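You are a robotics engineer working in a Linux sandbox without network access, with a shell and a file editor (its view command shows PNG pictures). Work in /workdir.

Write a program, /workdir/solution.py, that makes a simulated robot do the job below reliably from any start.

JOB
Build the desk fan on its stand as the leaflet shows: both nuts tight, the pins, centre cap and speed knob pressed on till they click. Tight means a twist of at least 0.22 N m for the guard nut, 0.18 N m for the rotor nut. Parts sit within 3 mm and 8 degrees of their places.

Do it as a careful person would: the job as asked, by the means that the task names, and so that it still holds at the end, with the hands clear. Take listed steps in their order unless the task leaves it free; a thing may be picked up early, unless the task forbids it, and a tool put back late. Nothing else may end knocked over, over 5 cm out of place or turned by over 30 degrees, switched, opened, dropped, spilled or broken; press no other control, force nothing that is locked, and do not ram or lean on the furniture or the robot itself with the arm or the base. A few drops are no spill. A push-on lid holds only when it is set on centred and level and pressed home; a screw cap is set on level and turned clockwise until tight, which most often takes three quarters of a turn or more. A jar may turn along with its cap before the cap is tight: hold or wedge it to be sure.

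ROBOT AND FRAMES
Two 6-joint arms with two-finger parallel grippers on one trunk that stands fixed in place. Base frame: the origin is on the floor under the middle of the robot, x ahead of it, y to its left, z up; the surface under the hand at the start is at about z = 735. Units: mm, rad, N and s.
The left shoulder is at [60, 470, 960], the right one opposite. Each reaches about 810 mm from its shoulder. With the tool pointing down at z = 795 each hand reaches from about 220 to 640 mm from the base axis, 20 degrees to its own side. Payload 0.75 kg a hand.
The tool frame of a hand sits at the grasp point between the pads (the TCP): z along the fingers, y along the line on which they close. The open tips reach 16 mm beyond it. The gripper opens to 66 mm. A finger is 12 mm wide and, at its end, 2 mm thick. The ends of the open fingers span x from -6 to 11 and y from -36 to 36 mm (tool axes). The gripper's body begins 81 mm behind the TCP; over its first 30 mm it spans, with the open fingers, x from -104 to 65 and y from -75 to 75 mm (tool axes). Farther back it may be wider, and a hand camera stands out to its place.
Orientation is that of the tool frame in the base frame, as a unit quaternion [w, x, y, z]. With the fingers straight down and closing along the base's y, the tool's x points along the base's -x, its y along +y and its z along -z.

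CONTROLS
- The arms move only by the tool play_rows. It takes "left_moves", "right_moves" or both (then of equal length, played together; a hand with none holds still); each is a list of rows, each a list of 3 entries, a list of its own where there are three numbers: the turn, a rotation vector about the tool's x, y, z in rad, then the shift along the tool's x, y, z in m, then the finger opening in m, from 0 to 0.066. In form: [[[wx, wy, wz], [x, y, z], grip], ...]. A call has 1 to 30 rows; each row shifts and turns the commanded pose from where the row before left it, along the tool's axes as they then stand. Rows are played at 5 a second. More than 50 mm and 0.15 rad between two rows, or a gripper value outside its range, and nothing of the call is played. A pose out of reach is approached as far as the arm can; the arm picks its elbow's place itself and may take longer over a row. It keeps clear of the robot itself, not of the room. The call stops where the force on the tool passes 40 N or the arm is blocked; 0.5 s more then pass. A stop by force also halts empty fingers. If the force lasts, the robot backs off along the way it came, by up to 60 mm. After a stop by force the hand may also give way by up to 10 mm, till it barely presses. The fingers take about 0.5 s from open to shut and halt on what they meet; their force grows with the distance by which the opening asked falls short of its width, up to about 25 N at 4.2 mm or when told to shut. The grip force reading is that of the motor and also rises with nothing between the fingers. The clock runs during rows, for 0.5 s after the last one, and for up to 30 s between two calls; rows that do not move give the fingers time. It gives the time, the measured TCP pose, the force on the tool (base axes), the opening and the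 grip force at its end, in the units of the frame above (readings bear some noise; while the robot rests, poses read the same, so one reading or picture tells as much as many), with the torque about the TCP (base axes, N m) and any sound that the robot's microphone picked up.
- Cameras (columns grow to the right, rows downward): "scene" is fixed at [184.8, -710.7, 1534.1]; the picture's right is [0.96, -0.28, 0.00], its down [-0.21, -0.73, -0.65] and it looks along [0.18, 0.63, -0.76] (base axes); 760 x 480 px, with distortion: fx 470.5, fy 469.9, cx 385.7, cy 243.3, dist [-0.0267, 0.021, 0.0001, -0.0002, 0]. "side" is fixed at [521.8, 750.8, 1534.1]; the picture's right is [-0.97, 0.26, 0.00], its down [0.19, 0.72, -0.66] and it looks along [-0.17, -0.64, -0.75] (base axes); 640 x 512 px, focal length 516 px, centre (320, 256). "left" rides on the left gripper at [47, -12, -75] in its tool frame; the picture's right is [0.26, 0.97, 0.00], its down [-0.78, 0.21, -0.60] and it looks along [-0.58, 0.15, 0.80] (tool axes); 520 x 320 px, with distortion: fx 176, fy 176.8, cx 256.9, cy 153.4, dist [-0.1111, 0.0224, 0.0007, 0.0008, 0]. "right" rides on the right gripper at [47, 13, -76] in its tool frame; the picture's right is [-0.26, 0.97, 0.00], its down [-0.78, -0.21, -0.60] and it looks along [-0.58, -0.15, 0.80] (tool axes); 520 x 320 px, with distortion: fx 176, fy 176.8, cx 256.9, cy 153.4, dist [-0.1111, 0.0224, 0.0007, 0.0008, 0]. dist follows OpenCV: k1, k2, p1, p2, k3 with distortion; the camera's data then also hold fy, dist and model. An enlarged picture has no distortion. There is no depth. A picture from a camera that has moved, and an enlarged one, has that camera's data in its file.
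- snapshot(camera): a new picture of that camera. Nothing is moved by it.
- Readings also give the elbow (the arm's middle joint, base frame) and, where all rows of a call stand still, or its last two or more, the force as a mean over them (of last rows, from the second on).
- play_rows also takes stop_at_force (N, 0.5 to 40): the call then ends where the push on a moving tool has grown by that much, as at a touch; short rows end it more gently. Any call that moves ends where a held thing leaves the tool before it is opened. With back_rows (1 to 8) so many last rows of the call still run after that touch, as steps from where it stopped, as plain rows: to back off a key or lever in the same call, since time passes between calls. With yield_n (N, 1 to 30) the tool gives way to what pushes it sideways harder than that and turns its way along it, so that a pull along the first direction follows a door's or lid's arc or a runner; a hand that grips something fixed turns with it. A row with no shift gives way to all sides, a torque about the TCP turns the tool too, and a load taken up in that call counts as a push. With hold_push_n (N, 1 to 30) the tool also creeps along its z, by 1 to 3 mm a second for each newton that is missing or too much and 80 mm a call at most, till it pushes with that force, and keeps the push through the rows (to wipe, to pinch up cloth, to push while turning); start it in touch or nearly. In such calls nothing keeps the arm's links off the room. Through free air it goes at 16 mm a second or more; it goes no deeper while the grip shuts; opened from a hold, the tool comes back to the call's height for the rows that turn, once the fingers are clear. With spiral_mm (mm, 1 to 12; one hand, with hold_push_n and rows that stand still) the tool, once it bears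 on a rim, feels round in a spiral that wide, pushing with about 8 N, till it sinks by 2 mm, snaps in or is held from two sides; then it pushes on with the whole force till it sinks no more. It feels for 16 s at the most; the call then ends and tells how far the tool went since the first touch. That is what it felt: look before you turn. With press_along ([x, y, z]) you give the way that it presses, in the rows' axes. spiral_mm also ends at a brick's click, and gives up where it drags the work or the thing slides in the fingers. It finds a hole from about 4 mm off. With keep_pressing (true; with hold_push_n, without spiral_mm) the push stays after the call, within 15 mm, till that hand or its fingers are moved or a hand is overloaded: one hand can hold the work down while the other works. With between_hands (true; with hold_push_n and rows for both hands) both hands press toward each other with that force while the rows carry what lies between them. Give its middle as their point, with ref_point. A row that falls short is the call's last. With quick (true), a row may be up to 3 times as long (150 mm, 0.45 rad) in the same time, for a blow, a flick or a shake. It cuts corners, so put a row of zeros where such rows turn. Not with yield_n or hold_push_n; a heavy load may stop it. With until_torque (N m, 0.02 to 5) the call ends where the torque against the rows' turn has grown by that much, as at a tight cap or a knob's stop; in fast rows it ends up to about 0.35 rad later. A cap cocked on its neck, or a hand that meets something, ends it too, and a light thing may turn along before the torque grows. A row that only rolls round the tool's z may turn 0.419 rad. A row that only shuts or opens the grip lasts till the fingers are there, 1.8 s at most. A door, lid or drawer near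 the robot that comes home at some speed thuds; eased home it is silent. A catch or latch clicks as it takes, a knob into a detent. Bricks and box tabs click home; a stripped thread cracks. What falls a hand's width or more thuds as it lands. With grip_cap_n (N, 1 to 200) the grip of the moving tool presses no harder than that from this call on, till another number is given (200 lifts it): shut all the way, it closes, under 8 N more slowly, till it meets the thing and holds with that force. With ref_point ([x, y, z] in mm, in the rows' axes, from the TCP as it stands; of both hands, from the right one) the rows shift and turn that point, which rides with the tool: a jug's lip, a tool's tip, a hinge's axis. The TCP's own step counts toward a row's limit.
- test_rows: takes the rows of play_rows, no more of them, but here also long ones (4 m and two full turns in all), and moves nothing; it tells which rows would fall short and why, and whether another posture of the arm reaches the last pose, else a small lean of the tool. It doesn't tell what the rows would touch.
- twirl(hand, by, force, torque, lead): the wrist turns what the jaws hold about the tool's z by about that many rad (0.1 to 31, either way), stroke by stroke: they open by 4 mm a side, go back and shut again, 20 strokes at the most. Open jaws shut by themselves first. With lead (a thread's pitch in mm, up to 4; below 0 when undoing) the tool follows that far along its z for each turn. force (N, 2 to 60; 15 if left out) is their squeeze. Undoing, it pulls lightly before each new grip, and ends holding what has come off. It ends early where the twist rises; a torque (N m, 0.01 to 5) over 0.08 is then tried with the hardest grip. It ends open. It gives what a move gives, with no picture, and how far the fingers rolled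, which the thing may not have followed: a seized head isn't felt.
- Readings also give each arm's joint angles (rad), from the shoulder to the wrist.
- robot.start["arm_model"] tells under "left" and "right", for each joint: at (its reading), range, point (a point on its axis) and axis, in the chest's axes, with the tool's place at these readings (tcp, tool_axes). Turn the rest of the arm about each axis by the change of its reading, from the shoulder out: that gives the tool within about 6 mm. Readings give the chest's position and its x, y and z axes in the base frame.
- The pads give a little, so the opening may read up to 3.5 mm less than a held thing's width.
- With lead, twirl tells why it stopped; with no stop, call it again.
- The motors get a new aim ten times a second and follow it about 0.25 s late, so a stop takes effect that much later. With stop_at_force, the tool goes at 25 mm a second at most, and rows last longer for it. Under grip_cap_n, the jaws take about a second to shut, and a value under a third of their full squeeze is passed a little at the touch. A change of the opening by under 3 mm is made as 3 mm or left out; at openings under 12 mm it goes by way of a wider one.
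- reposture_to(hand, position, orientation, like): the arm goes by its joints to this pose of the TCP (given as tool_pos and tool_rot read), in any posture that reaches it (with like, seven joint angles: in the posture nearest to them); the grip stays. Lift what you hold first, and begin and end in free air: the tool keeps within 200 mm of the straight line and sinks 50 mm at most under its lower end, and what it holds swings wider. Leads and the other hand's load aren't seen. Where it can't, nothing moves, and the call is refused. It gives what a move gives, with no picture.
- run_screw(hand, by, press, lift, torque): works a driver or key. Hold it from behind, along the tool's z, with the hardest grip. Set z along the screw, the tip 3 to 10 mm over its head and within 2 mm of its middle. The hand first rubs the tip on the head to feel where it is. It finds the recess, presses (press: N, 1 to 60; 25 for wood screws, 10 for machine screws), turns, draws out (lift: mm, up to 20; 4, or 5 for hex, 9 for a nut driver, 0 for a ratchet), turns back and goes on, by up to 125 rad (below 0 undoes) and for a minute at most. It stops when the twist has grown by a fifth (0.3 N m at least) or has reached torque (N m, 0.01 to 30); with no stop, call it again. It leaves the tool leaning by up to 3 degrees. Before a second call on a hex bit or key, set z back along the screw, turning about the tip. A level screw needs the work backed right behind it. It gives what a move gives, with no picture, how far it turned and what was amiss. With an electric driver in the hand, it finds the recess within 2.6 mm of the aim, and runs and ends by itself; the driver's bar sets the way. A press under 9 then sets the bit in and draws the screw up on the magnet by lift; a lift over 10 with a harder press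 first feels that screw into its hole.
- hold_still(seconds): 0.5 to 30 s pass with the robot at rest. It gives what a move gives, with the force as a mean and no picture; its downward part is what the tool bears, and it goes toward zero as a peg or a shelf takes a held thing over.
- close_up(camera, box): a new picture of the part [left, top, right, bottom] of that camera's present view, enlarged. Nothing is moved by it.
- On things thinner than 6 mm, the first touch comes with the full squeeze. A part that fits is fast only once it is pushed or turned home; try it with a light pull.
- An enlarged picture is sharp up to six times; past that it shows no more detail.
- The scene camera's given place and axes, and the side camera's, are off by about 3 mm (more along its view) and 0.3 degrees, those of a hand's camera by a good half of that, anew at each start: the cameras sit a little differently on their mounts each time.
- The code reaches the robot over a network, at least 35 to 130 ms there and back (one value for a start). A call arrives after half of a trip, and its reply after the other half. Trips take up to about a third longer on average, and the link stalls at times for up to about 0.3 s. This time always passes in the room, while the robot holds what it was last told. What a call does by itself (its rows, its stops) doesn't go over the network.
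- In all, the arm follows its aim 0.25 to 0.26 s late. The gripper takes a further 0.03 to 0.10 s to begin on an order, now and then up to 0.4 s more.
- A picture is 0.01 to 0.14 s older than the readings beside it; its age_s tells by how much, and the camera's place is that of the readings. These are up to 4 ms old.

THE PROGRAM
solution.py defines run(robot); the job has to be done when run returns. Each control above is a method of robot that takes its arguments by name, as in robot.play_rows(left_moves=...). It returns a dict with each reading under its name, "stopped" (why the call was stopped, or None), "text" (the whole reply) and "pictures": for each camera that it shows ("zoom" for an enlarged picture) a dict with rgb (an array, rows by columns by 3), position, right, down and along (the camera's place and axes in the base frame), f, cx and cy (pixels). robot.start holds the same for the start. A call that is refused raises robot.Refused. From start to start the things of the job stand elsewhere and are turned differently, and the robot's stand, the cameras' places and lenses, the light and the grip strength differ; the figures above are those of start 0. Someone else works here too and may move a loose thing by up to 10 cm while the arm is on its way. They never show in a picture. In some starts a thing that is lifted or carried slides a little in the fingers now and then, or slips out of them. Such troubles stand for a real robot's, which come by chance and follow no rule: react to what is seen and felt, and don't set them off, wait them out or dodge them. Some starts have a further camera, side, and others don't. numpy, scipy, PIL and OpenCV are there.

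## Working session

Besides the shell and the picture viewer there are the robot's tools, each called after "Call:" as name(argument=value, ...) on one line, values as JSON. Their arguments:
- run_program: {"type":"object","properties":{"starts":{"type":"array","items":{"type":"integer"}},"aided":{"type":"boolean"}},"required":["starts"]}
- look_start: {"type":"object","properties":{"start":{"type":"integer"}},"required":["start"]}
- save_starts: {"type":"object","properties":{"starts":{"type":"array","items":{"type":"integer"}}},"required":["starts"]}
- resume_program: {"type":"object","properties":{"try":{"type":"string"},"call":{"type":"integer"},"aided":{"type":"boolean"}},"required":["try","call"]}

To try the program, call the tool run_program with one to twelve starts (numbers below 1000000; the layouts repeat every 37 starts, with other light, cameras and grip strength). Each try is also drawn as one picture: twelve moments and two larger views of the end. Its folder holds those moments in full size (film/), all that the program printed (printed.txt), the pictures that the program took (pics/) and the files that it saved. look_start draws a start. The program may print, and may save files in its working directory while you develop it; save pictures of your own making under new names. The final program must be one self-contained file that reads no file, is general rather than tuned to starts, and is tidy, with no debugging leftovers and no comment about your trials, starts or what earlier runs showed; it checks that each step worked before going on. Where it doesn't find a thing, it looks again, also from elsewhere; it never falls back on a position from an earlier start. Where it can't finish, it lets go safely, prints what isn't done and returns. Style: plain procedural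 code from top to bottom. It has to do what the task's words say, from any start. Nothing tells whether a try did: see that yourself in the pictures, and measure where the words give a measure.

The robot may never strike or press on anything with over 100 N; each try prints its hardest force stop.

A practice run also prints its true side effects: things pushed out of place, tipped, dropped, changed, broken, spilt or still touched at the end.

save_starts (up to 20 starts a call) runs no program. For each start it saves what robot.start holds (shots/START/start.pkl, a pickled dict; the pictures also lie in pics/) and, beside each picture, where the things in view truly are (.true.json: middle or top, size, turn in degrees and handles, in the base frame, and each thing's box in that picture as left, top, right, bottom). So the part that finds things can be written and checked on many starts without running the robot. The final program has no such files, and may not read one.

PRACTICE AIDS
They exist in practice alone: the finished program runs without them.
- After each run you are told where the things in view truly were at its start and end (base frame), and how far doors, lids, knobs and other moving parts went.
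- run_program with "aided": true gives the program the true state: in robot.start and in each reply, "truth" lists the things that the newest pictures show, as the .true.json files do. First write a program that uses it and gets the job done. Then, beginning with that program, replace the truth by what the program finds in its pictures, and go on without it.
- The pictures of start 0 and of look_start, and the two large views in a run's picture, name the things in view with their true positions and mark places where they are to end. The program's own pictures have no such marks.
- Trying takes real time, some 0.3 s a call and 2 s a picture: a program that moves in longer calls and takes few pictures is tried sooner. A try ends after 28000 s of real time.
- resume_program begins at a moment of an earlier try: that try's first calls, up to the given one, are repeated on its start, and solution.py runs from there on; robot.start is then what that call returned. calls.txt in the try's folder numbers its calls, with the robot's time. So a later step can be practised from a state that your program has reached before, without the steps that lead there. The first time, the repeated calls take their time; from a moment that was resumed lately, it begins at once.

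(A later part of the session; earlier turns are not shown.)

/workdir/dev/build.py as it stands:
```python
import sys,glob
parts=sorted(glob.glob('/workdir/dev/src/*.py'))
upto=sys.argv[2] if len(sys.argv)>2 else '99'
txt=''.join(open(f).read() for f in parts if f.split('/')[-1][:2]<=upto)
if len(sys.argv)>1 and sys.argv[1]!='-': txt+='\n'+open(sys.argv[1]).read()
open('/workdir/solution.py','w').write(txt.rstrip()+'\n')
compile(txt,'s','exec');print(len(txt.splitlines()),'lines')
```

```bash
cd /workdir; cat dev/src/85_nuts.py dev/src/90_job.py; sed -n 128,140p dev/src/25_parts.py; cat dev/src/20_shapes.py | sed -n 1,113p
```

```text
# ---------------------------------------------------------------- the nuts

STROKE = 2.85  # the wrist rolls from so far on one side to so far on the other
STEADYING = {"guard nut": 11, "rotor nut": 7}  # N; the harder the press on a nut, the sooner the fingers slip round it


def rolled(hand):
    return -SIDE[hand] * ARMS[hand]["q"][5]


def roll(hand, by, step, **options):
    """Rolls the wrist, clockwise seen from the hand. Gives whether it was stopped."""
    arm, n = ARMS[hand], int(np.ceil(abs(by) / step + 1e-6))
    for k in range(0, n, 30):
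        rows = [[[0, 0, by / n], [0, 0, 0], arm["opening"] / 1000]] * min(30, n - k)
        reply = JOB.robot.play_rows(**{hand + "_moves": rows}, **options)
        take_readings(reply)
        arm["aim"] = arm["q"] if reply["stopped"] else arm["aim"] - np.eye(6)[5] * SIDE[hand] * by / n * len(rows)
        if reply["stopped"]:
            return True
    return False


def leave_on_thread(hand, name):
    on_shaft = upright(z=max(height_of(name), SEATS[name]))
    bear(hand, 0)
    let_go(hand, name, "stand", 12 * (ARMS[hand]["width"] > 5))  # fingers that have lost it stay shut beside it
    put_node(name, "stand", on_shaft, spread((0.3, 0.3, 2), 0.5))


def regrip(hand, name):
    """Lets go, rolls back above the nut, looks how high it stands and takes it anew."""
    width, height, clearance = GRIPS[name]
    leave_on_thread(hand, name)
    ARMS[hand]["opening"] = width + 2 * clearance
    roll(hand, -STROKE - rolled(hand), 0.41)
    rebase(hand)
    look_at_fan([hand, *fixed_cameras()], name)
    say("NUT", rel(name), rel("stand", None))  # dev
    T = where("stand") @ tips_at((0, 0, height_of(name) + height), 0, 0) @ frame((2.5, 0, 0))
    T = T @ upright(yaw=yaw_of(inv(T) @ where(hand)))
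    slide_to(hand, raised(T, shape_of(name)["edges"][:, 2].max() - height + 4), 8)
    slide_to(hand, T, 5)
    for _ in range(2):
        if settle(hand, T, (1.2, 1.5, 1.2)):
            break
    set_fingers(hand, 0, 3)
    say("regrip", gap(where(hand), T)[:3], ARMS[hand]["width"])  # dev
    hang(name, hand)
    if ARMS[hand]["width"] < width - 8:
        raise Trouble(f"the fingers did not close on the {name}")


def tighten(hand, name, force, margin):
    """Turns the nut on in small steps, and presses on it so that the stand does not turn along. The twist counts only
    while the fingertips are clear of what is under the nut."""
    bear(hand, force, (0, 0, TIP[2]))
    twists = [0]
    for _ in range(22):
        roll(hand, 0.03, 0.015)
        twists.append(-ARMS[hand]["twist"])
        say("twist", round(twists[-1], 2), round(apply(inv(where("stand")) @ where(hand), TIP)[2] - SEATS[name], 1))  # dev
        if apply(inv(where("stand")) @ where(hand), TIP)[2] < SEATS[name] + 2.5:
            break
        if min(twists[-2:]) > TIGHT[name] + margin:
            return True
    return False


def hold_on_thread(name):
    """Gets the nut onto its thread and into a hand that points along it. Gives that hand."""
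    if name not in mounted():
        hand, seat = bring(name)
        enter(hand, name, seat, FITS[name][1])
        if not is_leaning(NODES[name]["pose"]):
            return hand
        leave_on_thread(hand, name)
        look_at_fan([hand, *fixed_cameras()], name)
    way = easiest_grip(name, lambda grips: np.where(is_leaning(grips), np.inf, 0))
    grasp(name, way)
    return way["hand"]


def screw_on(name):
    hand, force, margin = hold_on_thread(name), STEADYING[name], 0.12
    for _ in range(24):
        high, stand = height_of(name) - SEATS[name], where("stand")
        if high > 2.2:
            push_to(hand, raised(where(hand), -2.5))
            roll(hand, STROKE - rolled(hand), 0.35, until_torque=0.2)
        elif roll(hand, max(STROKE - 0.7 - rolled(hand), 0), 0.1, until_torque=0.1) and high < 1.5:
            if tighten(hand, name, force, margin):
                release(hand, name)
                return check_seat(hand, name)
            margin = max(margin - 0.02, 0.06)
        say("stroke", round(high, 1), round(rolled(hand), 2), ARMS[hand]["width"])  # dev
        regrip(hand, name)
        if wrap(yaw_of(where("stand")) - yaw_of(stand)) < -6 * DEG:
            force = min(force + 3, 20)
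    raise Trouble(f"the {name} does not get tight")


# ---------------------------------------------------------------- when a step fails

def is_fast(name):
    """Whether the part cannot be lifted off where it is."""
    if name in TIGHT:
        aside, high, _ = off_seat(name)
        return aside < 6 and -6 < high < 7.5
    return name == "stand" or JOB.clicks > 0


def is_at_its_place(name):
    return FITS[NODES[name]["kind"]][0] in ["stand", *mounted()] and off_seat(name)[0] < 15


def set_down(hand, name):
    """Puts what the hand holds on the table, the way it rested before; failing that, lowers it there as it is."""
    for X, leave in ((NODES[name]["rest"], put_down), (touching_table(name, (0, 0, 0)), lower)):
        spot = spot_for(hand, name, X)
        if spot is not None:
            return leave(hand, name, spot)
    raise Trouble(f"no room to put the {name} down")


def free_hands():
    """Sets down what the hands still hold and draws them back."""
    for hand in HANDS:
        name = held_by(hand)
        bear(hand, 0)
        if name and not is_fast(name) and ARMS[hand]["width"] > 1:
            draw_up(hand, 40)
            if ARMS[hand]["width"] > 1:
                set_down(hand, name)
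        name = held_by(hand)
        set_fingers(hand, min(ARMS[hand]["width"] + 12, 66), 3)
        if name and is_fast(name):
            hang(name, None if name == "stand" else FITS[NODES[name]["kind"]][0])
        elif name and is_at_its_place(name):
            suppose_in_place(name, None)
        elif name:
            del NODES[name]
        if not is_parked(hand):
            draw_up(hand, 60)
    for hand in HANDS:
        park(hand)


def take_stock():
    """Looks whether the stand and the parts on the table are where they were, and searches for those that are not."""
    look_at_fan(fixed_cameras())
    gone = [name for name in loose_parts() if where(name)[2, 3] < JOB.table + 15
            and not any(look(camera, name, least=0.65) for camera in fixed_cameras())]
    gone += [name for name in STEPS if name not in NODES]
    say("GONE", gone)  # dev
    if gone:
        find(gone)


def attempt(step, name):
    """Does the step; after any trouble it clears the hands, looks around and begins the step anew."""
    last, JOB.clicks = None, 0
    for _ in range(6):
        try:
            if last:
                free_hands()
            if last and JOB.ground is not None:
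                take_stock()
            return step(name)
        except Exception as trouble:
            say("TROUBLE", trouble if isinstance(trouble, Trouble) else traceback.format_exc())  # dev
            last = trouble
            JOB.tried += [(hand, where(hand)) for hand in HANDS]
    raise Trouble(last)


# ---------------------------------------------------------------- the job

STEPS = [name for kind in ("stand", *SEATS) for name in names_of(kind)]  # the leaflet's order


def carry_out(name):
    if JOB.ground is None:
        survey()
        checkpoint("survey")  # dev
    if name == "stand" or name in STEPS[:3] and norm(gap(where("stand"), JOB.planned[0][1]) * NEAR) > 35:
        place_stand()
    if name == "stand":
        return
    if name not in NODES and find([name]):
        raise Trouble(f"could not find the {name}")
    if JOB.clicks:
        return suppose_in_place(name, FITS[NODES[name]["kind"]][0])
    if name == "rear guard":
        plan_fan(where("stand"))
        make_room([other for other in loose_parts() if other != name], JOB.planned, 25)
    (screw_on if name in TIGHT else click_on if NODES[name]["kind"] in CLICKING else put_on)(name)


def run(robot):
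    begin(robot)
    for done, name in enumerate(STEPS):
        try:
            say("=====", name)  # dev
            attempt(carry_out, name)
            checkpoint(name)  # dev
        except Trouble as trouble:
            print(f"Stopped because {trouble}. Not done: {', '.join(STEPS[done:])}.")
            break
    else:
        print("The fan is built.")
    try:
        free_hands()
    except Exception as trouble:
        print(f"The hands could not be drawn back: {trouble}.")
TIGHT = {"guard nut": 0.22, "rotor nut": 0.18}  # N m


# ---------------------------------------------------------------- shapes: edges to look for, solids that hide them

def new_shape():
    return {"edges": np.zeros((0, 7)), "tubes": np.zeros((0, 10)), "blocks": []}


def circle(r, z, n=48, x=0.0, y=0.0):
    a = np.arange(n) * 2 * PI / n
    return np.c_[x + r * np.cos(a), y + r * np.sin(a), np.full(n, float(z))]


def rectangle(x0, x1, y0, y1, z):
    return np.array([[x0, y0, z], [x1, y0, z], [x1, y1, z], [x0, y1, z]], float)


def add_edges(shape, a, b, weight=1.0):
    a, b = np.atleast_2d(a), np.atleast_2d(b)
    shape["edges"] = np.r_[shape["edges"], np.c_[a, b, np.full(len(a), weight)]]


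def add_loop(shape, points, weight=1.0):
    add_edges(shape, points, np.roll(points, -1, 0), weight)


def add_tube(shape, a, b, r, r_end=None, bore=0.0, weight=1.0):
    """A round solid from a to b; its outline is found anew for each viewpoint."""
    shape["tubes"] = np.r_[shape["tubes"], [[*a, *b, r, r if r_end is None else r_end, bore, weight]]]


def add_disc(shape, z0, z1, r, bore=0.0, x=0.0, y=0.0, weight=1.0, rims=(1.0, 1.0)):
    add_tube(shape, (x, y, z0), (x, y, z1), r, bore=bore, weight=weight)
    for z, w in zip((z0, z1), rims):
        for radius in (r, bore):
            if w * radius > 0:
                add_loop(shape, circle(radius, z, 96 if r > 40 else 40, x, y), w * weight)


def add_block(shape, outline, rise, weights=(1.0, 1.0, 1.0)):
    """A convex prism; the weights are those of its foot, side and top edges."""
    top = outline + rise
    for w, a, b in zip(weights, (outline, outline, top), (np.roll(outline, -1, 0), top, np.roll(top, -1, 0))):
        if w > 0:
            add_edges(shape, a, b, w)
    up = unit(np.cross(outline - outline.mean(0), np.roll(outline, -1, 0) - outline).sum(0))
    normals = np.r_[unit(np.cross(np.roll(outline, -1, 0) - outline, rise)), [up, up]]
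    on_face = np.r_[outline, [outline[0], top[0]]]
    normals *= np.sign(((on_face - (outline + top).mean(0) / 2) * normals).sum(1))[:, None]
    shape["blocks"].append(np.c_[normals, (normals * on_face).sum(1)])


def joined(*placed):
    """One shape from pairs of a shape and its pose."""
    whole = new_shape()
    for shape, T in placed:
        for key in ("edges", "tubes"):
            rows = shape[key]
            whole[key] = np.r_[whole[key], np.c_[apply(T, rows[:, :3]), apply(T, rows[:, 3:6]), rows[:, 6:]]]
        for planes in shape["blocks"]:
            normals = planes[:, :3] @ T[:3, :3].T
            whole["blocks"].append(np.c_[normals, planes[:, 3] + normals @ T[:3, 3]])
    return whole


def repeated(shape, n, first=0.0):
    return joined(*[(shape, upright(yaw=first + k * 2 * PI / n)) for k in range(n)])


def outline_from(shape, eye):
    """The shape's edges together with the outlines of its tubes and of its rounded body as seen from eye."""
    t = shape["tubes"]
    axis = unit(t[:, 3:6] - t[:, :3])
    out = eye - t[:, :3]
    ahead = (out * axis).sum(1, keepdims=True)
    out = out - ahead * axis
    r_at_eye = t[:, 6:7] + (t[:, 7:8] - t[:, 6:7]) * ahead / norm(t[:, 3:6] - t[:, :3], axis=1, keepdims=True)
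    cos = r_at_eye / np.maximum(norm(out, axis=1, keepdims=True), 1e-6)
    weight = t[:, 9:10] * (abs(cos) < 1)
    sides = []
    for sign in (-1, 1):
        n = cos * unit(out) + sign * np.sqrt(np.maximum(1 - cos ** 2, 0)) * np.cross(axis, unit(out))
        sides.append(np.c_[t[:, :3] + n * t[:, 6:7], t[:, 3:6] + n * t[:, 7:8], weight])
    if "body" in shape:
        sight = shape["body"] - eye
        flat = sight @ np.linalg.svd(sight, full_matrices=False)[2].T
        rim = shape["body"][ConvexHull(flat[:, 1:] / flat[:, :1]).vertices]
        sides.append(np.c_[rim, np.roll(rim, -1, 0), np.ones(len(rim))])
    return np.concatenate([shape["edges"]] + sides)


def hidden(shape, points, eye, grow=-0.2):
    """Which points the shape's solids, grown by so many mm, hide from eye."""
    ray = eye - points
    out = np.zeros(len(points), bool)
    with np.errstate(all="ignore"):
        for planes in shape["blocks"]:
            rate = ray @ planes[:, :3].T
            t = (planes[:, 3] + grow - points @ planes[:, :3].T) / rate
            out |= np.where(rate < 0, t, 0).max(1, initial=0) < np.where(rate >= 0, t, 1).min(1, initial=1)
        t = shape["tubes"]
        axis, length = unit(t[:, 3:6] - t[:, :3]), norm(t[:, 3:6] - t[:, :3], axis=1)
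        along, rate = points @ axis.T - (t[:, :3] * axis).sum(1), ray @ axis.T
        ends = (-grow - along) / rate, (length + grow - along) / rate
        a = (ray ** 2).sum(1)[:, None] - rate ** 2
        b = ((points * ray).sum(1)[:, None] - ray @ t[:, :3].T - along * rate) / a
        c = (points ** 2).sum(1)[:, None] - 2 * points @ t[:, :3].T + (t[:, :3] ** 2).sum(1) - along ** 2
        half = np.sqrt(b ** 2 - (c - (t[:, 6:8].min(1) + grow) ** 2) / a)
        enter = np.maximum(np.maximum(np.minimum(*ends), -b - half), 0)
        leave = np.minimum(np.minimum(np.maximum(*ends), -b + half), 1)
        half = np.sqrt(b ** 2 - (c - (t[:, 8] - grow) ** 2) / a)
        through = (t[:, 8] > 0) & (enter > -b - half) & (leave < -b + half)
    return out | ((enter < leave) & ~through).any(1)
```

```bash
cd /workdir; cat dev/S dev/V dev/TT dev/x.sh; cat dev/exp/r2.py; RUN=045 dev/S 13 "===== blade 2" 70 | cut -c1-220
```

```text
#!/bin/bash
# S start from n: compact log
W=170 /workdir/dev/G $1 "${2:-SITE}" 3000 | sed 's/^ *[0-9.]* c[0-9]* //' | paste -sd' ' | sed 's/ \(=====\|PLAN\|ASIDE\|grip\|lined\|pushed\|bear\|spiral\|load\|DONE\|TROUBLE\|GONE\|  <\|NUT\|stroke\|  more\|twist\|down\)/\n\1/g' | cut -c1-190 | head -${3:-70}
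#!/bin/bash
# V start cols width n...  montage of v pictures of the newest run
d=$(/workdir/dev/L $1 $RUN); c=$2; w=$3; shift 3; f=""; for n in "$@"; do f="$f $d/v$(printf %03d $((10#$n))).jpg"; done
python /workdir/dev/mont.py /workdir/view/a.png $c $w 1.0 $f
#!/bin/bash
for d in /workdir/runs/$1_start*; do awk -v d=$(basename $d) '/=====/{s=$4" "$5} /TROUBLE|passed its limit|LOW|thud|crack/{print d,"["s"]",$0}' $d/log.txt | sed 's/; the commanded pose.*//; s/  */ /g; s/the force on the tool passed its limit/F/; s/(the readings.*//' | cut -c1-140; done
cd /workdir/dev; cat exp/base.py "$@" > exp/cur.py; python build.py exp/cur.py
def resume(robot,path,steps):
    restore(robot,path)
    for name in steps:
        say('=====',name);attempt(carry_out,name);checkpoint(name)
    free_hands()
def main(robot): resume(robot,'/workdir/runs/043_start10/ck_cover.pkl.gz',STEPS[STEPS.index('rotor nut'):])
===== blade 2
PLAN blade 2 left cost 1.21 True [320.  80. 860.] tilt [28. 28.]
grip blade 2 10.2 [-0.31 -0.26 -0.12]
lined up True blade 2 rel [-17.02   0.3  139.87] [  0.4  -0.  179.9]
pushed blade 2 rel [-17.97  -1.34 136.21] [  -0.8   -0.5 -179.9]
load blade 2 rel [-18.07  -0.95 136.67] [  0.9   0.6 179.9] [ 1.15 11.87  0.72]
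down blade 2 rel [-20.67  -2.31 135.64] [  -2.3   -1.  -179.7]
bear 3 [0.1 0.3 8.7] [-0.2 -0.  -0. ]
bear 7 [ 2.3 -3.5  4.2] [-2.39  2.17 -5.76]
DONE blade 2 rel [-16.38   0.42 129.91] [ -5.4   0.5 179.4] [0.97 5.11 3.47] [True, True, True]
TROUBLE the blade 2 does not sit right
GONE ['blade 3', 'pin 1']
PLAN blade 2 left cost 0.16 True [320.  79. 860.] tilt [3. 0.]
grip blade 2 10.2 [-0.    0.85  2.83]
TROUBLE the left hand is far from where it should be LOW -13.24494115311768 LOW -25.74396882238682
GONE ['blade 2']
PLAN blade 2 left cost 0.86 True [319.  80. 860.] tilt [0. 0.] SEARCH blade 2 left 0.7378904627120517 253.31727983645297 [-2.73  5.89  5.32 -0.01  0.01 -0.02]
TROUBLE the blade 2 is not where it was
GONE ['pin 3']
PLAN blade 2 left cost 2.34 True [319.  80. 860.] tilt [0. 0.] SEARCH blade 2 left 0.7183880844075152 250.31727983645297 [-2.55  5.67  5.75 -0.01  0.01 -0.02]
TROUBLE the blade 2 is not where it was
GONE ['pin 3', 'blade 2']
PLAN blade 2 left cost 2.75 False [517. 157. 735.] tilt [0. 0.] SEARCH blade 2 left 0.6154155974186322 209.79393923934003 [-2.11  6.17  5.61  0.01  0.02 -0.02]
TROUBLE the blade 2 is not where it was
GONE ['pin 3', 'blade 2']
PLAN blade 2 left cost 2.61 False [545. 206. 735.] tilt [0. 0.]
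grip blade 2 5.7 [-0.83  0.75  0.91]
PLAN blade 2 left cost 0.37 True [319.  80. 860.] tilt [0. 0.]
grip blade 2 10.2 [-1.13 -0.25 -0.38]
lined up False blade 2 rel [-18.21   0.3  141.26] [  -0.3    0.1 -180. ]
pushed blade 2 rel [-17.02  -1.96 133.76] [ -0.2   0.3 179.9]
load blade 2 rel [-17.44  -1.66 133.72] [  -0.4   -0.3 -180. ] [1.58 8.94 0.35]
down blade 2 rel [-16.91  -2.35 125.74] [  -0.1   -0.5 -179.9]
bear 3 [ 0.3 -1.2  3.7] [-0.09  0.2  -0.6 ]
DONE blade 2 rel [-13.78  -8.31 113.64] [-25.4 -30.9 173.2] [  8.9  -11.14  26.06] [False, True, True]
TROUBLE the blade 2 does not sit right end; real 1574
```

```bash
cd /workdir; awk '/===== blade 2/{f=1} f' runs/045_start13/log.txt | head -120 | cut -c1-200
```

```text
 552.5 c608 ===== blade 2
 552.5 c608 PLAN blade 2 left cost 1.21 True [320.  80. 860.] tilt [28. 28.]
 559.8 c610   see 332 left blade 2 m0.83 n219 s7  [1.3 0.8 2.7] [-0.2 -0.3  0.2]
 561.4 c612   see 333 left blade 2 m0.84 n204 s2  [-0.2  0.4  0.3] [-0.3 -0.4  0.2]
 567.8 c618 grip blade 2 10.2 [-0.31 -0.26 -0.12]
 569.4 c620   see 334 left blade 2 m0.91 n131 s2  [0.8 0.1 1.1] [-0.1 -1.3  2.7]
 572.8 c622   see 335 left blade 2 m0.86 n134 s2  [-0.1  0.5  0.5] [ 0.5  0.2 -0.8]
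 572.8 c623   see 336 scene stand m0.84 n363 s0  [ 0.2 -0.1 -0. ] [-0.1 -0.  -0.1]
 572.8 c624   see 337 side stand m0.90 n421 s1  [-0.4 -0.9 -0.7] [-0.1  0.1  0. ]
 572.8 c625   see 338 left stand m0.84 n123 s1  [0.8 0.7 0.6] [ 0.2 -0.1  0.1]
 572.8 c626   see 339 scene rear guard m0.93 n700 s1  [-0.2  0.2  0.1] [ 0.  -0.   0.1]
 572.8 c627   see 340 scene hub m0.94 n257 s3  [-0.1 -0.4 -0.4] [-0.1 -0.1 -0. ]
 572.8 c628   see 341 scene blade 2 m0.87 n163 s16  [-0.8  1.9  0.5] [ 0.4 -0.1 -2.4]
 572.8 c629   see 342 side rear guard m0.95 n721 s1  [0.3 0.7 0.4] [ 0.1 -0.   0.1]
 572.8 c630   see 343 side hub m0.95 n289 s4  [-0.1  0.5  0.2] [-0. -0. -0.]
 572.8 c631   see 344 side blade 2 m0.88 n97 s2  [-0.3  0.4  0.2] [ 0.   0.  -0.4]
 572.8 c632   see 345 left rear guard m0.90 n413 s3  [ 0.1 -0.3  0.2] [-0.1 -0.1  0. ]
 572.8 c633   see 346 left hub m0.90 n508 s0  [ 0.  -0.  -0.1] [-0.1 -0.1 -0.1]
 572.8 c634   see 347 left blade 2 m0.88 n190 s3  [-0.1  0.1  0.1] [ 0.2  0.2 -0.7]
 578.0 c636   see 348 left blade 2 m0.87 n137 s0  [ 0.  -0.1 -0. ] [-0.2  0.1 -0.2]
 578.0 c637   see 349 scene stand m0.84 n362 s0  [ 0.1  0.  -0. ] [-0.1 -0.1 -0.1]
 578.0 c638   see 350 side stand m0.89 n419 s1  [-0.4 -1.1 -0.7] [-0.1  0.1  0. ]
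 578.0 c639   see 351 left stand m0.92 n122 s2  [0.6 0.8 0.2] [ 0.1 -0.1  0.1]
 578.0 c640   see 352 scene rear guard m0.93 n681 s1  [-0.3  0.2  0.2] [ 0.  -0.   0.1]
 578.0 c641   see 353 scene hub m0.92 n257 s2  [-0.  -0.5 -0.5] [-0.1 -0.1 -0. ]
 578.0 c642   see 354 scene blade 2 m0.84 n136 s4  [ 0.1 -0.1 -0.7] [ 0.1 -0.2 -0.7]
 578.0 c643   see 355 side rear guard m0.95 n721 s0  [0.3 0.7 0.5] [ 0.1 -0.   0.1]
 578.0 c644   see 356 side hub m0.92 n285 s3  [-0.3 -0.1 -0.1] [ 0. -0. -0.]
 578.0 c645   see 357 side blade 2 m0.87 n88 s2  [ 0.1 -0.  -0.3] [ 0.1  0.2 -0.2]
 578.0 c646   see 358 left rear guard m0.91 n397 s3  [ 0.2 -0.1  0.3] [-0.  -0.1  0. ]
 578.0 c647   see 359 left hub m0.87 n498 s0  [0.  0.1 0.3] [ 0.  -0.1 -0.1]
 578.0 c648   see 360 left blade 2 m0.90 n190 s1  [-0.1  0.2  0.1] [ 0.1  0.2 -0.2]
 583.3 c650   see 361 left blade 2 m0.85 n104 s0  [-0.   0.1  0. ] [-0.1 -0.1 -0. ]
 583.3 c651   see 362 left stand m0.93 n126 s1  [0.  0.7 0.2] [ 0.1  0.1 -0.1]
 583.3 c652   see 363 left rear guard m0.91 n373 s1  [ 0.  -0.2  0.1] [ 0.  -0.   0.1]
 583.3 c653   see 364 left hub m0.89 n470 s1  [-0.1  0.2  0.2] [ 0.1 -0.  -0. ]
 589.2 c659 lined up True blade 2 rel [-17.02   0.3  139.87] [  0.4  -0.  179.9]
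 590.9 c660 pushed blade 2 rel [-17.97  -1.34 136.21] [  -0.8   -0.5 -179.9]
 590.9 c661   see 365 left blade 2 m0.83 n81 s0  [0.1 0.2 0.1] [-0.  -0.1 -0.1]
 590.9 c662   see 366 left stand m0.92 n118 s1  [ 0.4  0.3 -0.5] [ 0.  -0.  -0.1]
 590.9 c663   see 367 left rear guard m0.91 n370 s1  [-0.1 -0.4 -0.5] [-0.  -0.   0.2]
 590.9 c664   see 368 left hub m0.88 n440 s19  [ 0.1  0.  -0.1] [1.7 0.4 0.2]
 590.9 c664 load blade 2 rel [-18.07  -0.95 136.67] [  0.9   0.6 179.9] [ 1.15 11.87  0.72]
 593.7 c665 down blade 2 rel [-20.67  -2.31 135.64] [  -2.3   -1.  -179.7]
 594.9 c666 bear 3 [0.1 0.3 8.7] [-0.2 -0.  -0. ]
 596.1 c667 bear 7 [ 2.3 -3.5  4.2] [-2.39  2.17 -5.76]
 600.1 c671   see 369 scene stand m0.84 n363 s1  [ 0.1 -1.3 -0.1] [-0.1 -0.1 -0.1]
 600.1 c672   see 370 side stand m0.90 n421 s1  [-0.3 -1.  -0.6] [-0.1  0.1  0. ]
 600.1 c673   see 371 left stand m0.95 n111 s1  [-0.6  0.1  0. ] [ 0.   0.1 -0. ]
 600.1 c674   see 372 scene rear guard m0.93 n686 s1  [-0.2  0.2  0.1] [ 0.  -0.   0.1]
 600.1 c675   see 373 scene hub m0.93 n237 s3  [ 0.3 -1.1 -0.9] [-0.1 -0.2 -0.2]
 600.1 c676   see 374 side rear guard m0.94 n725 s1  [0.3 0.7 0.5] [ 0.1 -0.   0.1]
 600.1 c677   see 375 side hub m0.92 n270 s5  [-0.4 -0.2 -0.3] [ 0.1 -0.  -0.3]
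 600.1 c678   see 376 left rear guard m0.89 n402 s5  [-0.3 -0.2 -1. ] [-0.1  0.1  0.2]
 600.1 c679   see 377 left hub m0.88 n514 s10  [-0.4  0.3 -0.6] [ 0.1  0.  -0.3]
 600.1 c680   see 378 left blade 2 m0.86 n192 s3  [-0.4  2.3  0.5] [3.6 0.1 0.4]
 600.1 c681   see 379 scene blade 2 m0.89 n160 s1  [-0.8  2.1  1.4] [-0.1 -0.1 -0.3]
 600.1 c682   see 380 side blade 2 m0.86 n144 s1  [0.5 0.6 0.4] [-0.1  0.1 -0.1]
 600.1 c682 DONE blade 2 rel [-16.38   0.42 129.91] [ -5.4   0.5 179.4] [0.97 5.11 3.47] [True, True, True]
 600.1 c682 TROUBLE the blade 2 does not sit right
 613.0 c689   see 381 scene stand m0.84 n361 s0  [ 0.2 -0.3 -0.2] [-0.1 -0.  -0. ]
 613.0 c690   see 382 side stand m0.90 n419 s1  [-0.4 -0.9 -0.7] [-0.1  0.1  0. ]
 613.0 c691   see 383 scene rear guard m0.94 n730 s1  [-0.2  0.3  0.1] [ 0.  -0.   0.1]
 613.0 c692   see 384 side rear guard m0.94 n724 s1  [0.2 0.7 0.4] [ 0.1 -0.   0. ]
 613.0 c693   see 385 scene front guard m0.89 n644 s3  [-0.7  1.3  0.6] [ 0.  -0.1 -0. ]
 613.0 c694   see 386 scene cover m0.96 n190 s0  [-0.1  0.2  0.4] [-0.1 -0.2  0.1]
 613.0 c695   see 387 scene blade 3 m0.34 n267 s8 BAD [ 3.4 -1.8 -0.2] [0.  0.  5.5]
 613.0 c696   see 388 side blade 3 m0.34 n374 s9 BAD [ 3.  -1.1  0.5] [-0.1  0.1  6.2]
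 613.0 c697   see 389 scene cap m0.96 n107 s0  [-0.5  1.1  1.5] [ 0.  -0.1  4.4]
 613.0 c698   see 390 scene rotor nut m0.83 n97 s1  [ 0.8 -1.  -1.6] [-0.1  0.1 -6.7]
 613.0 c699   see 391 scene pin 1 m0.87 n25 s0 BAD [-0.4  1.5  1. ] [-0.2  0.6 -0.6]
 613.0 c700   see 392 side pin 1 m0.92 n13 s1 BAD [-0.2 -2.4 -1.9] [ 0.9 -0.9  1.1]
 613.0 c701   see 393 scene pin 2 m0.72 n32 s0  [-0.   0.3  0. ] [-0.7 -0.5  0.4]
 613.0 c702   see 394 scene pin 3 m0.73 n17 s0 BAD [ 0.3 -0.8 -0.2] [-0.1 -0.1 -0.8]
 613.0 c703   see 395 side pin 3 m0.67 n35 s0  [-0.5 -2.1 -1.3] [-1.1  0.4 -1.2]
 613.0 c704   see 396 scene pin 4 m0.00 n0 s0 BAD [0. 0. 0.] [0. 0. 0.]
 613.0 c705   see 397 side pin 4 m0.89 n47 s3  [-0.7 -7.2 -4.5] [ 1.5 -0.1 -0.3]
 613.0 c706   see 398 scene blade 4 m0.91 n99 s0  [0.5 0.9 0.5] [-0.1  0.   0.3]
 613.0 c706 GONE ['blade 3', 'pin 1']
 613.0 c716   seed blade [629. 450. 744.] 0.95 108
 613.0 c716   seed pin [333. -82. 741.] 0.78 18
 613.0 c716 PLAN blade 2 left cost 0.16 True [320.  79. 860.] tilt [3. 0.]
 623.6 c718   see 399 left blade 2 m0.87 n150 s1  [-0.2 -0.4 -0.5] [ 0.3 -0.1 -0. ]
 625.3 c720   see 400 left blade 2 m0.84 n150 s0  [ 0.   0.1 -0.2] [ 0.2 -0.1  0. ]
 628.4 c722 grip blade 2 10.2 [-0.    0.85  2.83]
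 630.0 c724   see 401 left blade 2 m0.66 n99 s18  [  0.5  -7.4 -12.4] [-4.2  2.1  0.7]
 631.9 c726   see 402 left blade 2 m0.69 n106 s0  [ 0.1 -0.3 -0.6] [-0.3 -0.7  0. ]
 631.9 c727   see 403 scene stand m0.85 n361 s2  [-0.7  1.4  0.1] [-0.1 -0.  -0.5]
 631.9 c728   see 404 side stand m0.78 n419 s1  [-0.5 -1.2 -0.9] [-0.1  0.  -0.1]
 631.9 c729   see 405 left stand m0.67 n206 s2  [-1.4  0.4 -0.7] [ 0.2  0.1 -0.1]
 631.9 c730   see 406 scene rear guard m0.84 n699 s1  [-0.2  0.3  0.2] [-0.  -0.   0.1]
 631.9 c731   see 407 scene hub m0.19 n262 s1 BAD [ 0.6 -1.5 -1.1] [ 0.   0.1 -0. ]
 631.9 c732   see 408 scene blade 2 m0.46 n161 s17 BAD [0.6 1.3 3.7] [ 0.3  0.9 -0.2]
 631.9 c733   see 409 side rear guard m0.89 n722 s1  [0.3 0.7 0.5] [ 0.1 -0.   0.1]
 631.9 c734   see 410 side hub m0.17 n286 s0 BAD [-0.5 -1.1 -0.8] [-0.1  0.   0.1]
 631.9 c735   see 411 side blade 2 m0.24 n212 s1 BAD [ 0.3 -0.  -0.2] [-0.2 -0.7 -0. ]
 631.9 c736   see 412 left rear guard m0.79 n608 s3  [-0.4  0.  -0.9] [ 0.  -0.2 -0.1]
 631.9 c737   see 413 left hub m0.10 n503 s1 BAD [-0.1  0.1  0. ] [-0.1 -0.1 -0.2]
 631.9 c738   see 414 left blade 2 m0.76 n144 s1  [ 0.1 -0.1 -0.2] [-0.3 -1.   0. ]
 637.1 c740   see 415 left blade 2 m0.56 n111 s0  [-0.1 -0.2 -0.3] [-0.   0.1  0. ]
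 637.1 c741   see 416 scene stand m0.76 n361 s0  [ 0.1  0.  -0. ] [-0.1 -0.1 -0.1]
 637.1 c742   see 417 side stand m0.78 n420 s1  [-0.5 -1.1 -0.9] [-0.1 -0.  -0. ]
 637.1 c743   see 418 left stand m0.67 n215 s2  [ 0.8 -0.   0.2] [ 0.1 -0.1  0.1]
 637.1 c744   see 419 scene rear guard m0.89 n700 s1  [-0.2  0.2  0.1] [-0.  -0.   0.1]
 637.1 c745   see 420 scene hub m0.25 n283 s1 BAD [0.  0.1 0. ] [ 0.1  0.1 -0.2]
 637.1 c746   see 421 scene blade 2 m0.50 n170 s10 BAD [0.2 0.9 2.6] [ 0.4 -0.1  0. ]
 637.1 c747   see 422 side rear guard m0.91 n722 s1  [0.2 0.7 0.4] [ 0.1 -0.   0.1]
 637.1 c748   see 423 side hub m0.19 n297 s1 BAD [0.4 1.  0.6] [-0.2  0.   0. ]
 637.1 c749   see 424 side blade 2 m0.26 n192 s24 BAD [-0.   3.3  4.4] [-0.6  0.9 -0.6]
 637.1 c750   see 425 left rear guard m0.83 n593 s2  [ 0.1 -0.1  0.7] [-0.  -0.   0.1]
 637.1 c751   see 426 left hub m0.15 n447 s3 BAD [ 0.2 -0.2 -0.9] [0.1 0.3 0.3]
 637.1 c752   see 427 left blade 2 m0.62 n147 s0  [ 0.  -0.1 -0.3] [-0.2 -0.2 -0. ]
 642.9 c754   see 428 left blade 2 m0.63 n138 s7  [ 1.  12.6 12.8] [19.2 -2.3 -1.3]
 642.9 c755   see 429 left stand m0.60 n208 s0 BAD [ 0.2  0.2 -0.2] [-0.  -0.   0.1]
 642.9 c756   see 430 left rear guard m0.83 n511 s1  [0.4 0.2 0.5] [-0.  -0.   0.1]
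 642.9 c757   see 431 left hub m0.14 n361 s6 BAD [-0.  -0.5 -1. ] [ 0.3 -0.   0.5]
 642.9 c757 TROUBLE the left hand is far from where it should be
 646.6 c759 LOW -13.24494115311768
 650.2 c761   see 432 left blade 2 m0.53 n137 s1 BAD [-0.1 -0.2 -0.3] [0.1 0.1 0.3]
 658.7 c767 LOW -25.74396882238682
```

```bash
cd /workdir; RUN=045 dev/V 13 3 520 365 368 378 379 401 407
```

```text
(no output)
```

View /workdir/view/a.png

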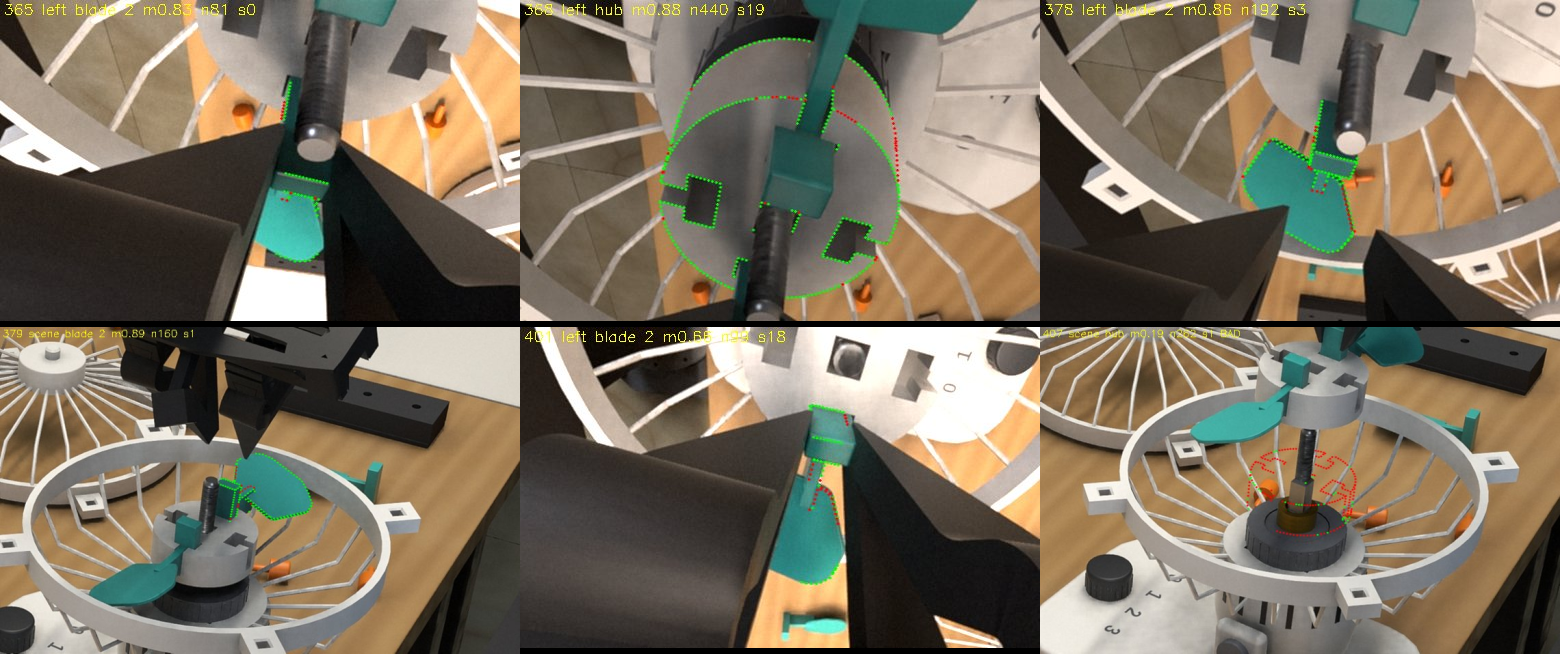

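```bash
cd /workdir; for r in 031 033 043 045; do for d in runs/${r}_start*; do awk -v d=$(basename $d) '/=====/{s=$4" "$5} /PLAN blade/{t=$0; sub(/.*tilt/,"",t)} /down blade/{x=$0; sub(/.*rel/,"",x); gsub(/[\[\]]/," ",x); split(x,a," "); if (a[3]>126.5) print d,s,t,x; n++} END{}' $d/log.txt; done; done; grep -h "down blade" runs/0{31,33,43,45}_start*/log.txt | wc -l; grep -h "DONE blade" runs/0{31,33,43,45}_start*/log.txt | wc -l; grep "DONE blade" runs/0{31,33,43,45}_start*/log.txt | python -c "
import sys,re
for l in sys.stdin:
    m=re.findall(r'\[([^\]]*)\]',l)
    o=[float(v) for v in m[2].split()]
    if o[0]>1.5 or abs(o[1])>1.3 or o[2]>4: print(l[:170].strip())
"
```

```text
031_start11 blade 2  [0. 0.]   -16.94  -0.86 126.87     -0.3   -0.7 -179.6 
031_start13 blade 2  [28. 28.]   -21.8   -3.28 135.58     -2.    -0.8 -179.2 
031_start49 blade 1  [28. 28.]    -1.88 -21.57 135.64    -1.8  -0.8 -89.9 
031_start54 blade 4  [15. 15.]    16.63  -0.97 127.3    -0.4 -0.1 -0.3 
031_start8 blade 2  [38. 38.]    -0.15 -19.74 136.72    -1.7  -1.4 -90.8 
033_start0 blade 4  [0. 0.]   -17.39   0.59 127.96     0.1  -0.2 179.1 
033_start115 blade 1  [0. 0.]   -16.59  -0.54 128.27     -0.2    0.2 -179.8 
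033_start116 blade 3  [15. 15.]    21.84  -1.6  135.49   -0.6 -1.3  0.1 
033_start19 blade 1  [38. 38.]   -16.13  -0.22 129.11      0.6    0.4 -179.3 
033_start3 blade 1  [28. 28.]    16.23   0.71 130.28    0.2 -0.1  0.6 
033_start7 blade 4  [15. 15.]     1.45  17.31 127.03    0.4 -0.5 89.5 
033_start9 blade 2  [0. 0.]   -17.63   0.59 126.96     -0.4    0.6 -179.5 
043_start151 blade 1  [28. 28.]    16.41   0.58 126.58    0.2  0.4 -0.3 
043_start165 blade 1  [0. 0.]   -15.58  -1.23 126.66     -0.5    0.1 -179.5 
043_start202 blade 2  [15. 15.]   -16.87   0.78 127.31     0.8  -0.3 180.  
043_start5 blade 1  [0. 0.]    -0.85  16.59 127.32    0.1 -0.2 90.1 
043_start6 blade 4  [15. 15.]   -17.65   0.66 126.63     -0.6   -0.5 -179.7 
045_start13 blade 1  [15. 15.]    16.28  -0.77 126.61    0.1 -0.  -0.1 
045_start13 blade 2  [28. 28.]   -20.67  -2.31 135.64     -2.3   -1.  -179.7 
045_start8 blade 4  [15. 15.]   -17.05   0.52 127.2      -0.7    0.5 -179.6 
143
180
runs/031_start47/log.txt: 946.2 c995 DONE blade 4 rel [  1.54 -16.56 125.51] [  0.6   3.  -85.6] [1.56 0.71 5.17] [True, True, True]
runs/031_start49/log.txt: 699.8 c665 DONE blade 1 rel [ -0.48 -16.46 132.23] [  3.7   4.6 -89.8] [0.38 7.41 5.25] [True, True, True]
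runs/031_start8/log.txt: 668.3 c708 DONE blade 2 rel [  1.23 -16.49 124.92] [  2.2   1.1 -87. ] [ 1.64 -0.26  4.57] [True, True, False]
runs/033_start3/log.txt: 868.5 c991 DONE blade 2 rel [  0.11 -16.63 125.09] [  4.9   1.2 -90.8] [0.6  0.26 5.55] [True, True, True]
runs/045_start13/log.txt: 600.1 c682 DONE blade 2 rel [-16.38   0.42 129.91] [ -5.4   0.5 179.4] [0.97 5.11 3.47] [True, True, True]
runs/045_start13/log.txt: 827.1 c1035 DONE blade 2 rel [-13.78  -8.31 113.64] [-25.4 -30.9 173.2] [  8.9  -11.14  26.06] [False, True, True]
```

```bash
cd /workdir; for r in 031 033 043 045; do dev/TT $r; done | grep TROUBLE | awk '{$3="";$4="";print}' | cut -c1-150
```

```text
031_start11 [stand   c81 TROUBLE the blade 3 is not where it was
031_start13 [pin   c1478 TROUBLE the pin 4 is not where it was
031_start16 [hub   c511 TROUBLE the hub is not where it was
031_start47 [knob   c166 TROUBLE the knob is not where it was
031_start47 [rear   c300 TROUBLE the rear guard is not in the hand as it should be
031_start49 [blade   c665 TROUBLE the blade 1 does not sit right
031_start49 [pin   c1589 TROUBLE the fingers did not close on the pin 4
031_start51 [pin   c1485 TROUBLE the pin 4 is not where it was
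031_start54 [pin   c1347 TROUBLE the right arm was stopped: stopped in row 1 (right hand): F at 45 N
031_start78 [cover   c967 TROUBLE out of the left arm's reach
031_start78 [pin   c1650 TROUBLE the pin 3 did not click
031_start79 [rear   c215 TROUBLE the rear guard is not where it was
031_start79 [rotor   c1151 TROUBLE the left hand is far from where it should be
031_start80 [stand   c67 TROUBLE the hub is not where it was
031_start80 [pin   c1559 TROUBLE no way to bring the pin 4 to its place
031_start80 [pin   c1571 TROUBLE no way to bring the pin 4 to its place
031_start80 [pin   c1581 TROUBLE no way to bring the pin 4 to its place
031_start80 [pin   c1591 TROUBLE no way to bring the pin 4 to its place
031_start80 [pin   c1601 TROUBLE no way to bring the pin 4 to its place
031_start80 [pin   c1611 TROUBLE no way to bring the pin 4 to its place
033_start115 [blade   c780 TROUBLE the blade 4 is not where it was
033_start18 [rear   c246 TROUBLE the rear guard is not in the hand as it should be
033_start18 [pin   c1551 TROUBLE the right arm was stopped: stopped in row 30 (right hand): the held thing left the tool
033_start18 [pin   c1575 TROUBLE the pin 4 is not where it was
033_start18 [pin   c1599 TROUBLE the pin 4 is not where it was
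033_start18 [pin   c1623 TROUBLE the pin 4 is not where it was
033_start18 [pin   c1664 TROUBLE the pin 4 is not where it was
033_start18 [pin   c1688 TROUBLE the pin 4 is not where it was
033_start19 [pin   c1305 TROUBLE the right arm was stopped: stopped in row 5 (right hand): F at 40 N
033_start19 [pin   c1328 TROUBLE the left arm was stopped: stopped in row 5 (left hand): F at 40 N
033_start19 [pin   c1330 TROUBLE no room to put the pin 1 down
033_start19 [pin   c1332 TROUBLE no room to put the pin 1 down
033_start19 [pin   c1334 TROUBLE no room to put the pin 1 down
033_start19 [pin   c1336 TROUBLE no room to put the pin 1 down
033_start2 [stand   c69 TROUBLE the blade 3 is not where it was
033_start3 [blade   c719 TROUBLE the blade 2 is not in the hand as it should be
033_start3 [blade   c801 TROUBLE the blade 2 is not in the hand as it should be
033_start3 [blade   c877 TROUBLE the blade 2 is not in the hand as it should be
033_start49 [pin   c1540 TROUBLE the right arm was stopped: stopped in row 1 (right hand): F at 40 N
033_start7 [rear   c254 TROUBLE the rear guard is not in the hand as it should be
033_start7 [blade   c841 TROUBLE the blade 3 is not where it was
033_start7 [front   c1359 TROUBLE the right arm was stopped: stopped in row 12 (right hand): the held thing left the tool
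033_start9 [stand   c68 TROUBLE the cap is not where it was
043_start10 [rotor   c1078 TROUBLE no way to bring the rotor nut to its place
043_start10 [rotor   c1155 TROUBLE no way to bring the rotor nut to its place
043_start10 [rotor   c1232 TROUBLE no way to bring the rotor nut to its place
043_start10 [rotor   c1309 TROUBLE no way to bring the rotor nut to its place
043_start10 [rotor   c1385 TROUBLE no way to bring the rotor nut to its place
043_start10 [rotor   c1463 TROUBLE no way to bring the rotor nut to its place
043_start12 [stand   c79 TROUBLE the blade 3 is not where it was
043_start12 [pin   c1518 TROUBLE the right arm was stopped: stopped in row 1 (right hand): F at 41 N
043_start151 [guard   c219 TROUBLE the guard nut is not where it was
043_start165 [pin   c1337 TROUBLE the right arm was stopped: stopped in row 1 (right hand): F at 50 N
043_start202 [pin   c1464 TROUBLE the right arm was stopped: stopped in row 1 (right hand): F at 40 N
043_start4 [stand   c83 TROUBLE the blade 4 is not where it was
045_start11 [spacer   c475 TROUBLE the left arm was stopped: stopped in row 5 (left hand): the held thing left the tool
045_start11 [spacer   c536 TROUBLE the spacer is not where it was
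045_start11 [spacer   c597 TROUBLE the spacer is not where it was
045_start11 [spacer   c658 TROUBLE the spacer is not where it was
045_start11 [spacer   c712 TROUBLE the spacer is not where it was
045_start11 [spacer   c773 TROUBLE the spacer is not where it was
045_start13 [blade   c682 TROUBLE the blade 2 does not sit right
045_start13 [blade   c757 TROUBLE the left hand is far from where it should be
045_start13 [blade   c805 TROUBLE the blade 2 is not where it was
045_start13 [blade   c851 TROUBLE the blade 2 is not where it was
045_start13 [blade   c896 TROUBLE the blade 2 is not where it was
045_start13 [blade   c1035 TROUBLE the blade 2 does not sit right
045_start15 [pin   c1489 TROUBLE the pin 3 is not where it was
045_start16 [stand   c110 TROUBLE the pin 2 is not where it was
045_start16 [knob   c236 TROUBLE the knob does not sit right
045_start16 [knob   c264 TROUBLE the knob is not where it was
045_start16 [knob   c322 TROUBLE no way to bring the knob to its place
045_start16 [knob   c376 TROUBLE no way to bring the knob to its place
045_start16 [knob   c413 TROUBLE no way to bring the knob to its place
045_start16 [knob   c448 TROUBLE no way to bring the knob to its place
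045_start44 [rear   c286 TROUBLE no way to bring the rear guard to its place
045_start44 [rear   c380 TROUBLE no way to bring the rear guard to its place
045_start44 [rear   c479 TROUBLE no way to bring the rear guard to its place
045_start44 [rear   c568 TROUBLE no way to bring the rear guard to its place
045_start44 [rear   c657 TROUBLE no way to bring the rear guard to its place
045_start44 [rear   c751 TROUBLE no way to bring the rear guard to its place
045_start51 [rear   c203 TROUBLE the guard nut is not where it was
045_start8 [rear   c183 TROUBLE the left arm was stopped: stopped in row 7 (left hand): the held thing left the tool
045_start8 [front   c1196 TROUBLE the right arm was stopped: stopped in row 5 (right hand): the held thing left the tool
045_start8 [front   c1231 TROUBLE the right arm was stopped: stopped in row 5 (right hand): the held thing left the tool
```

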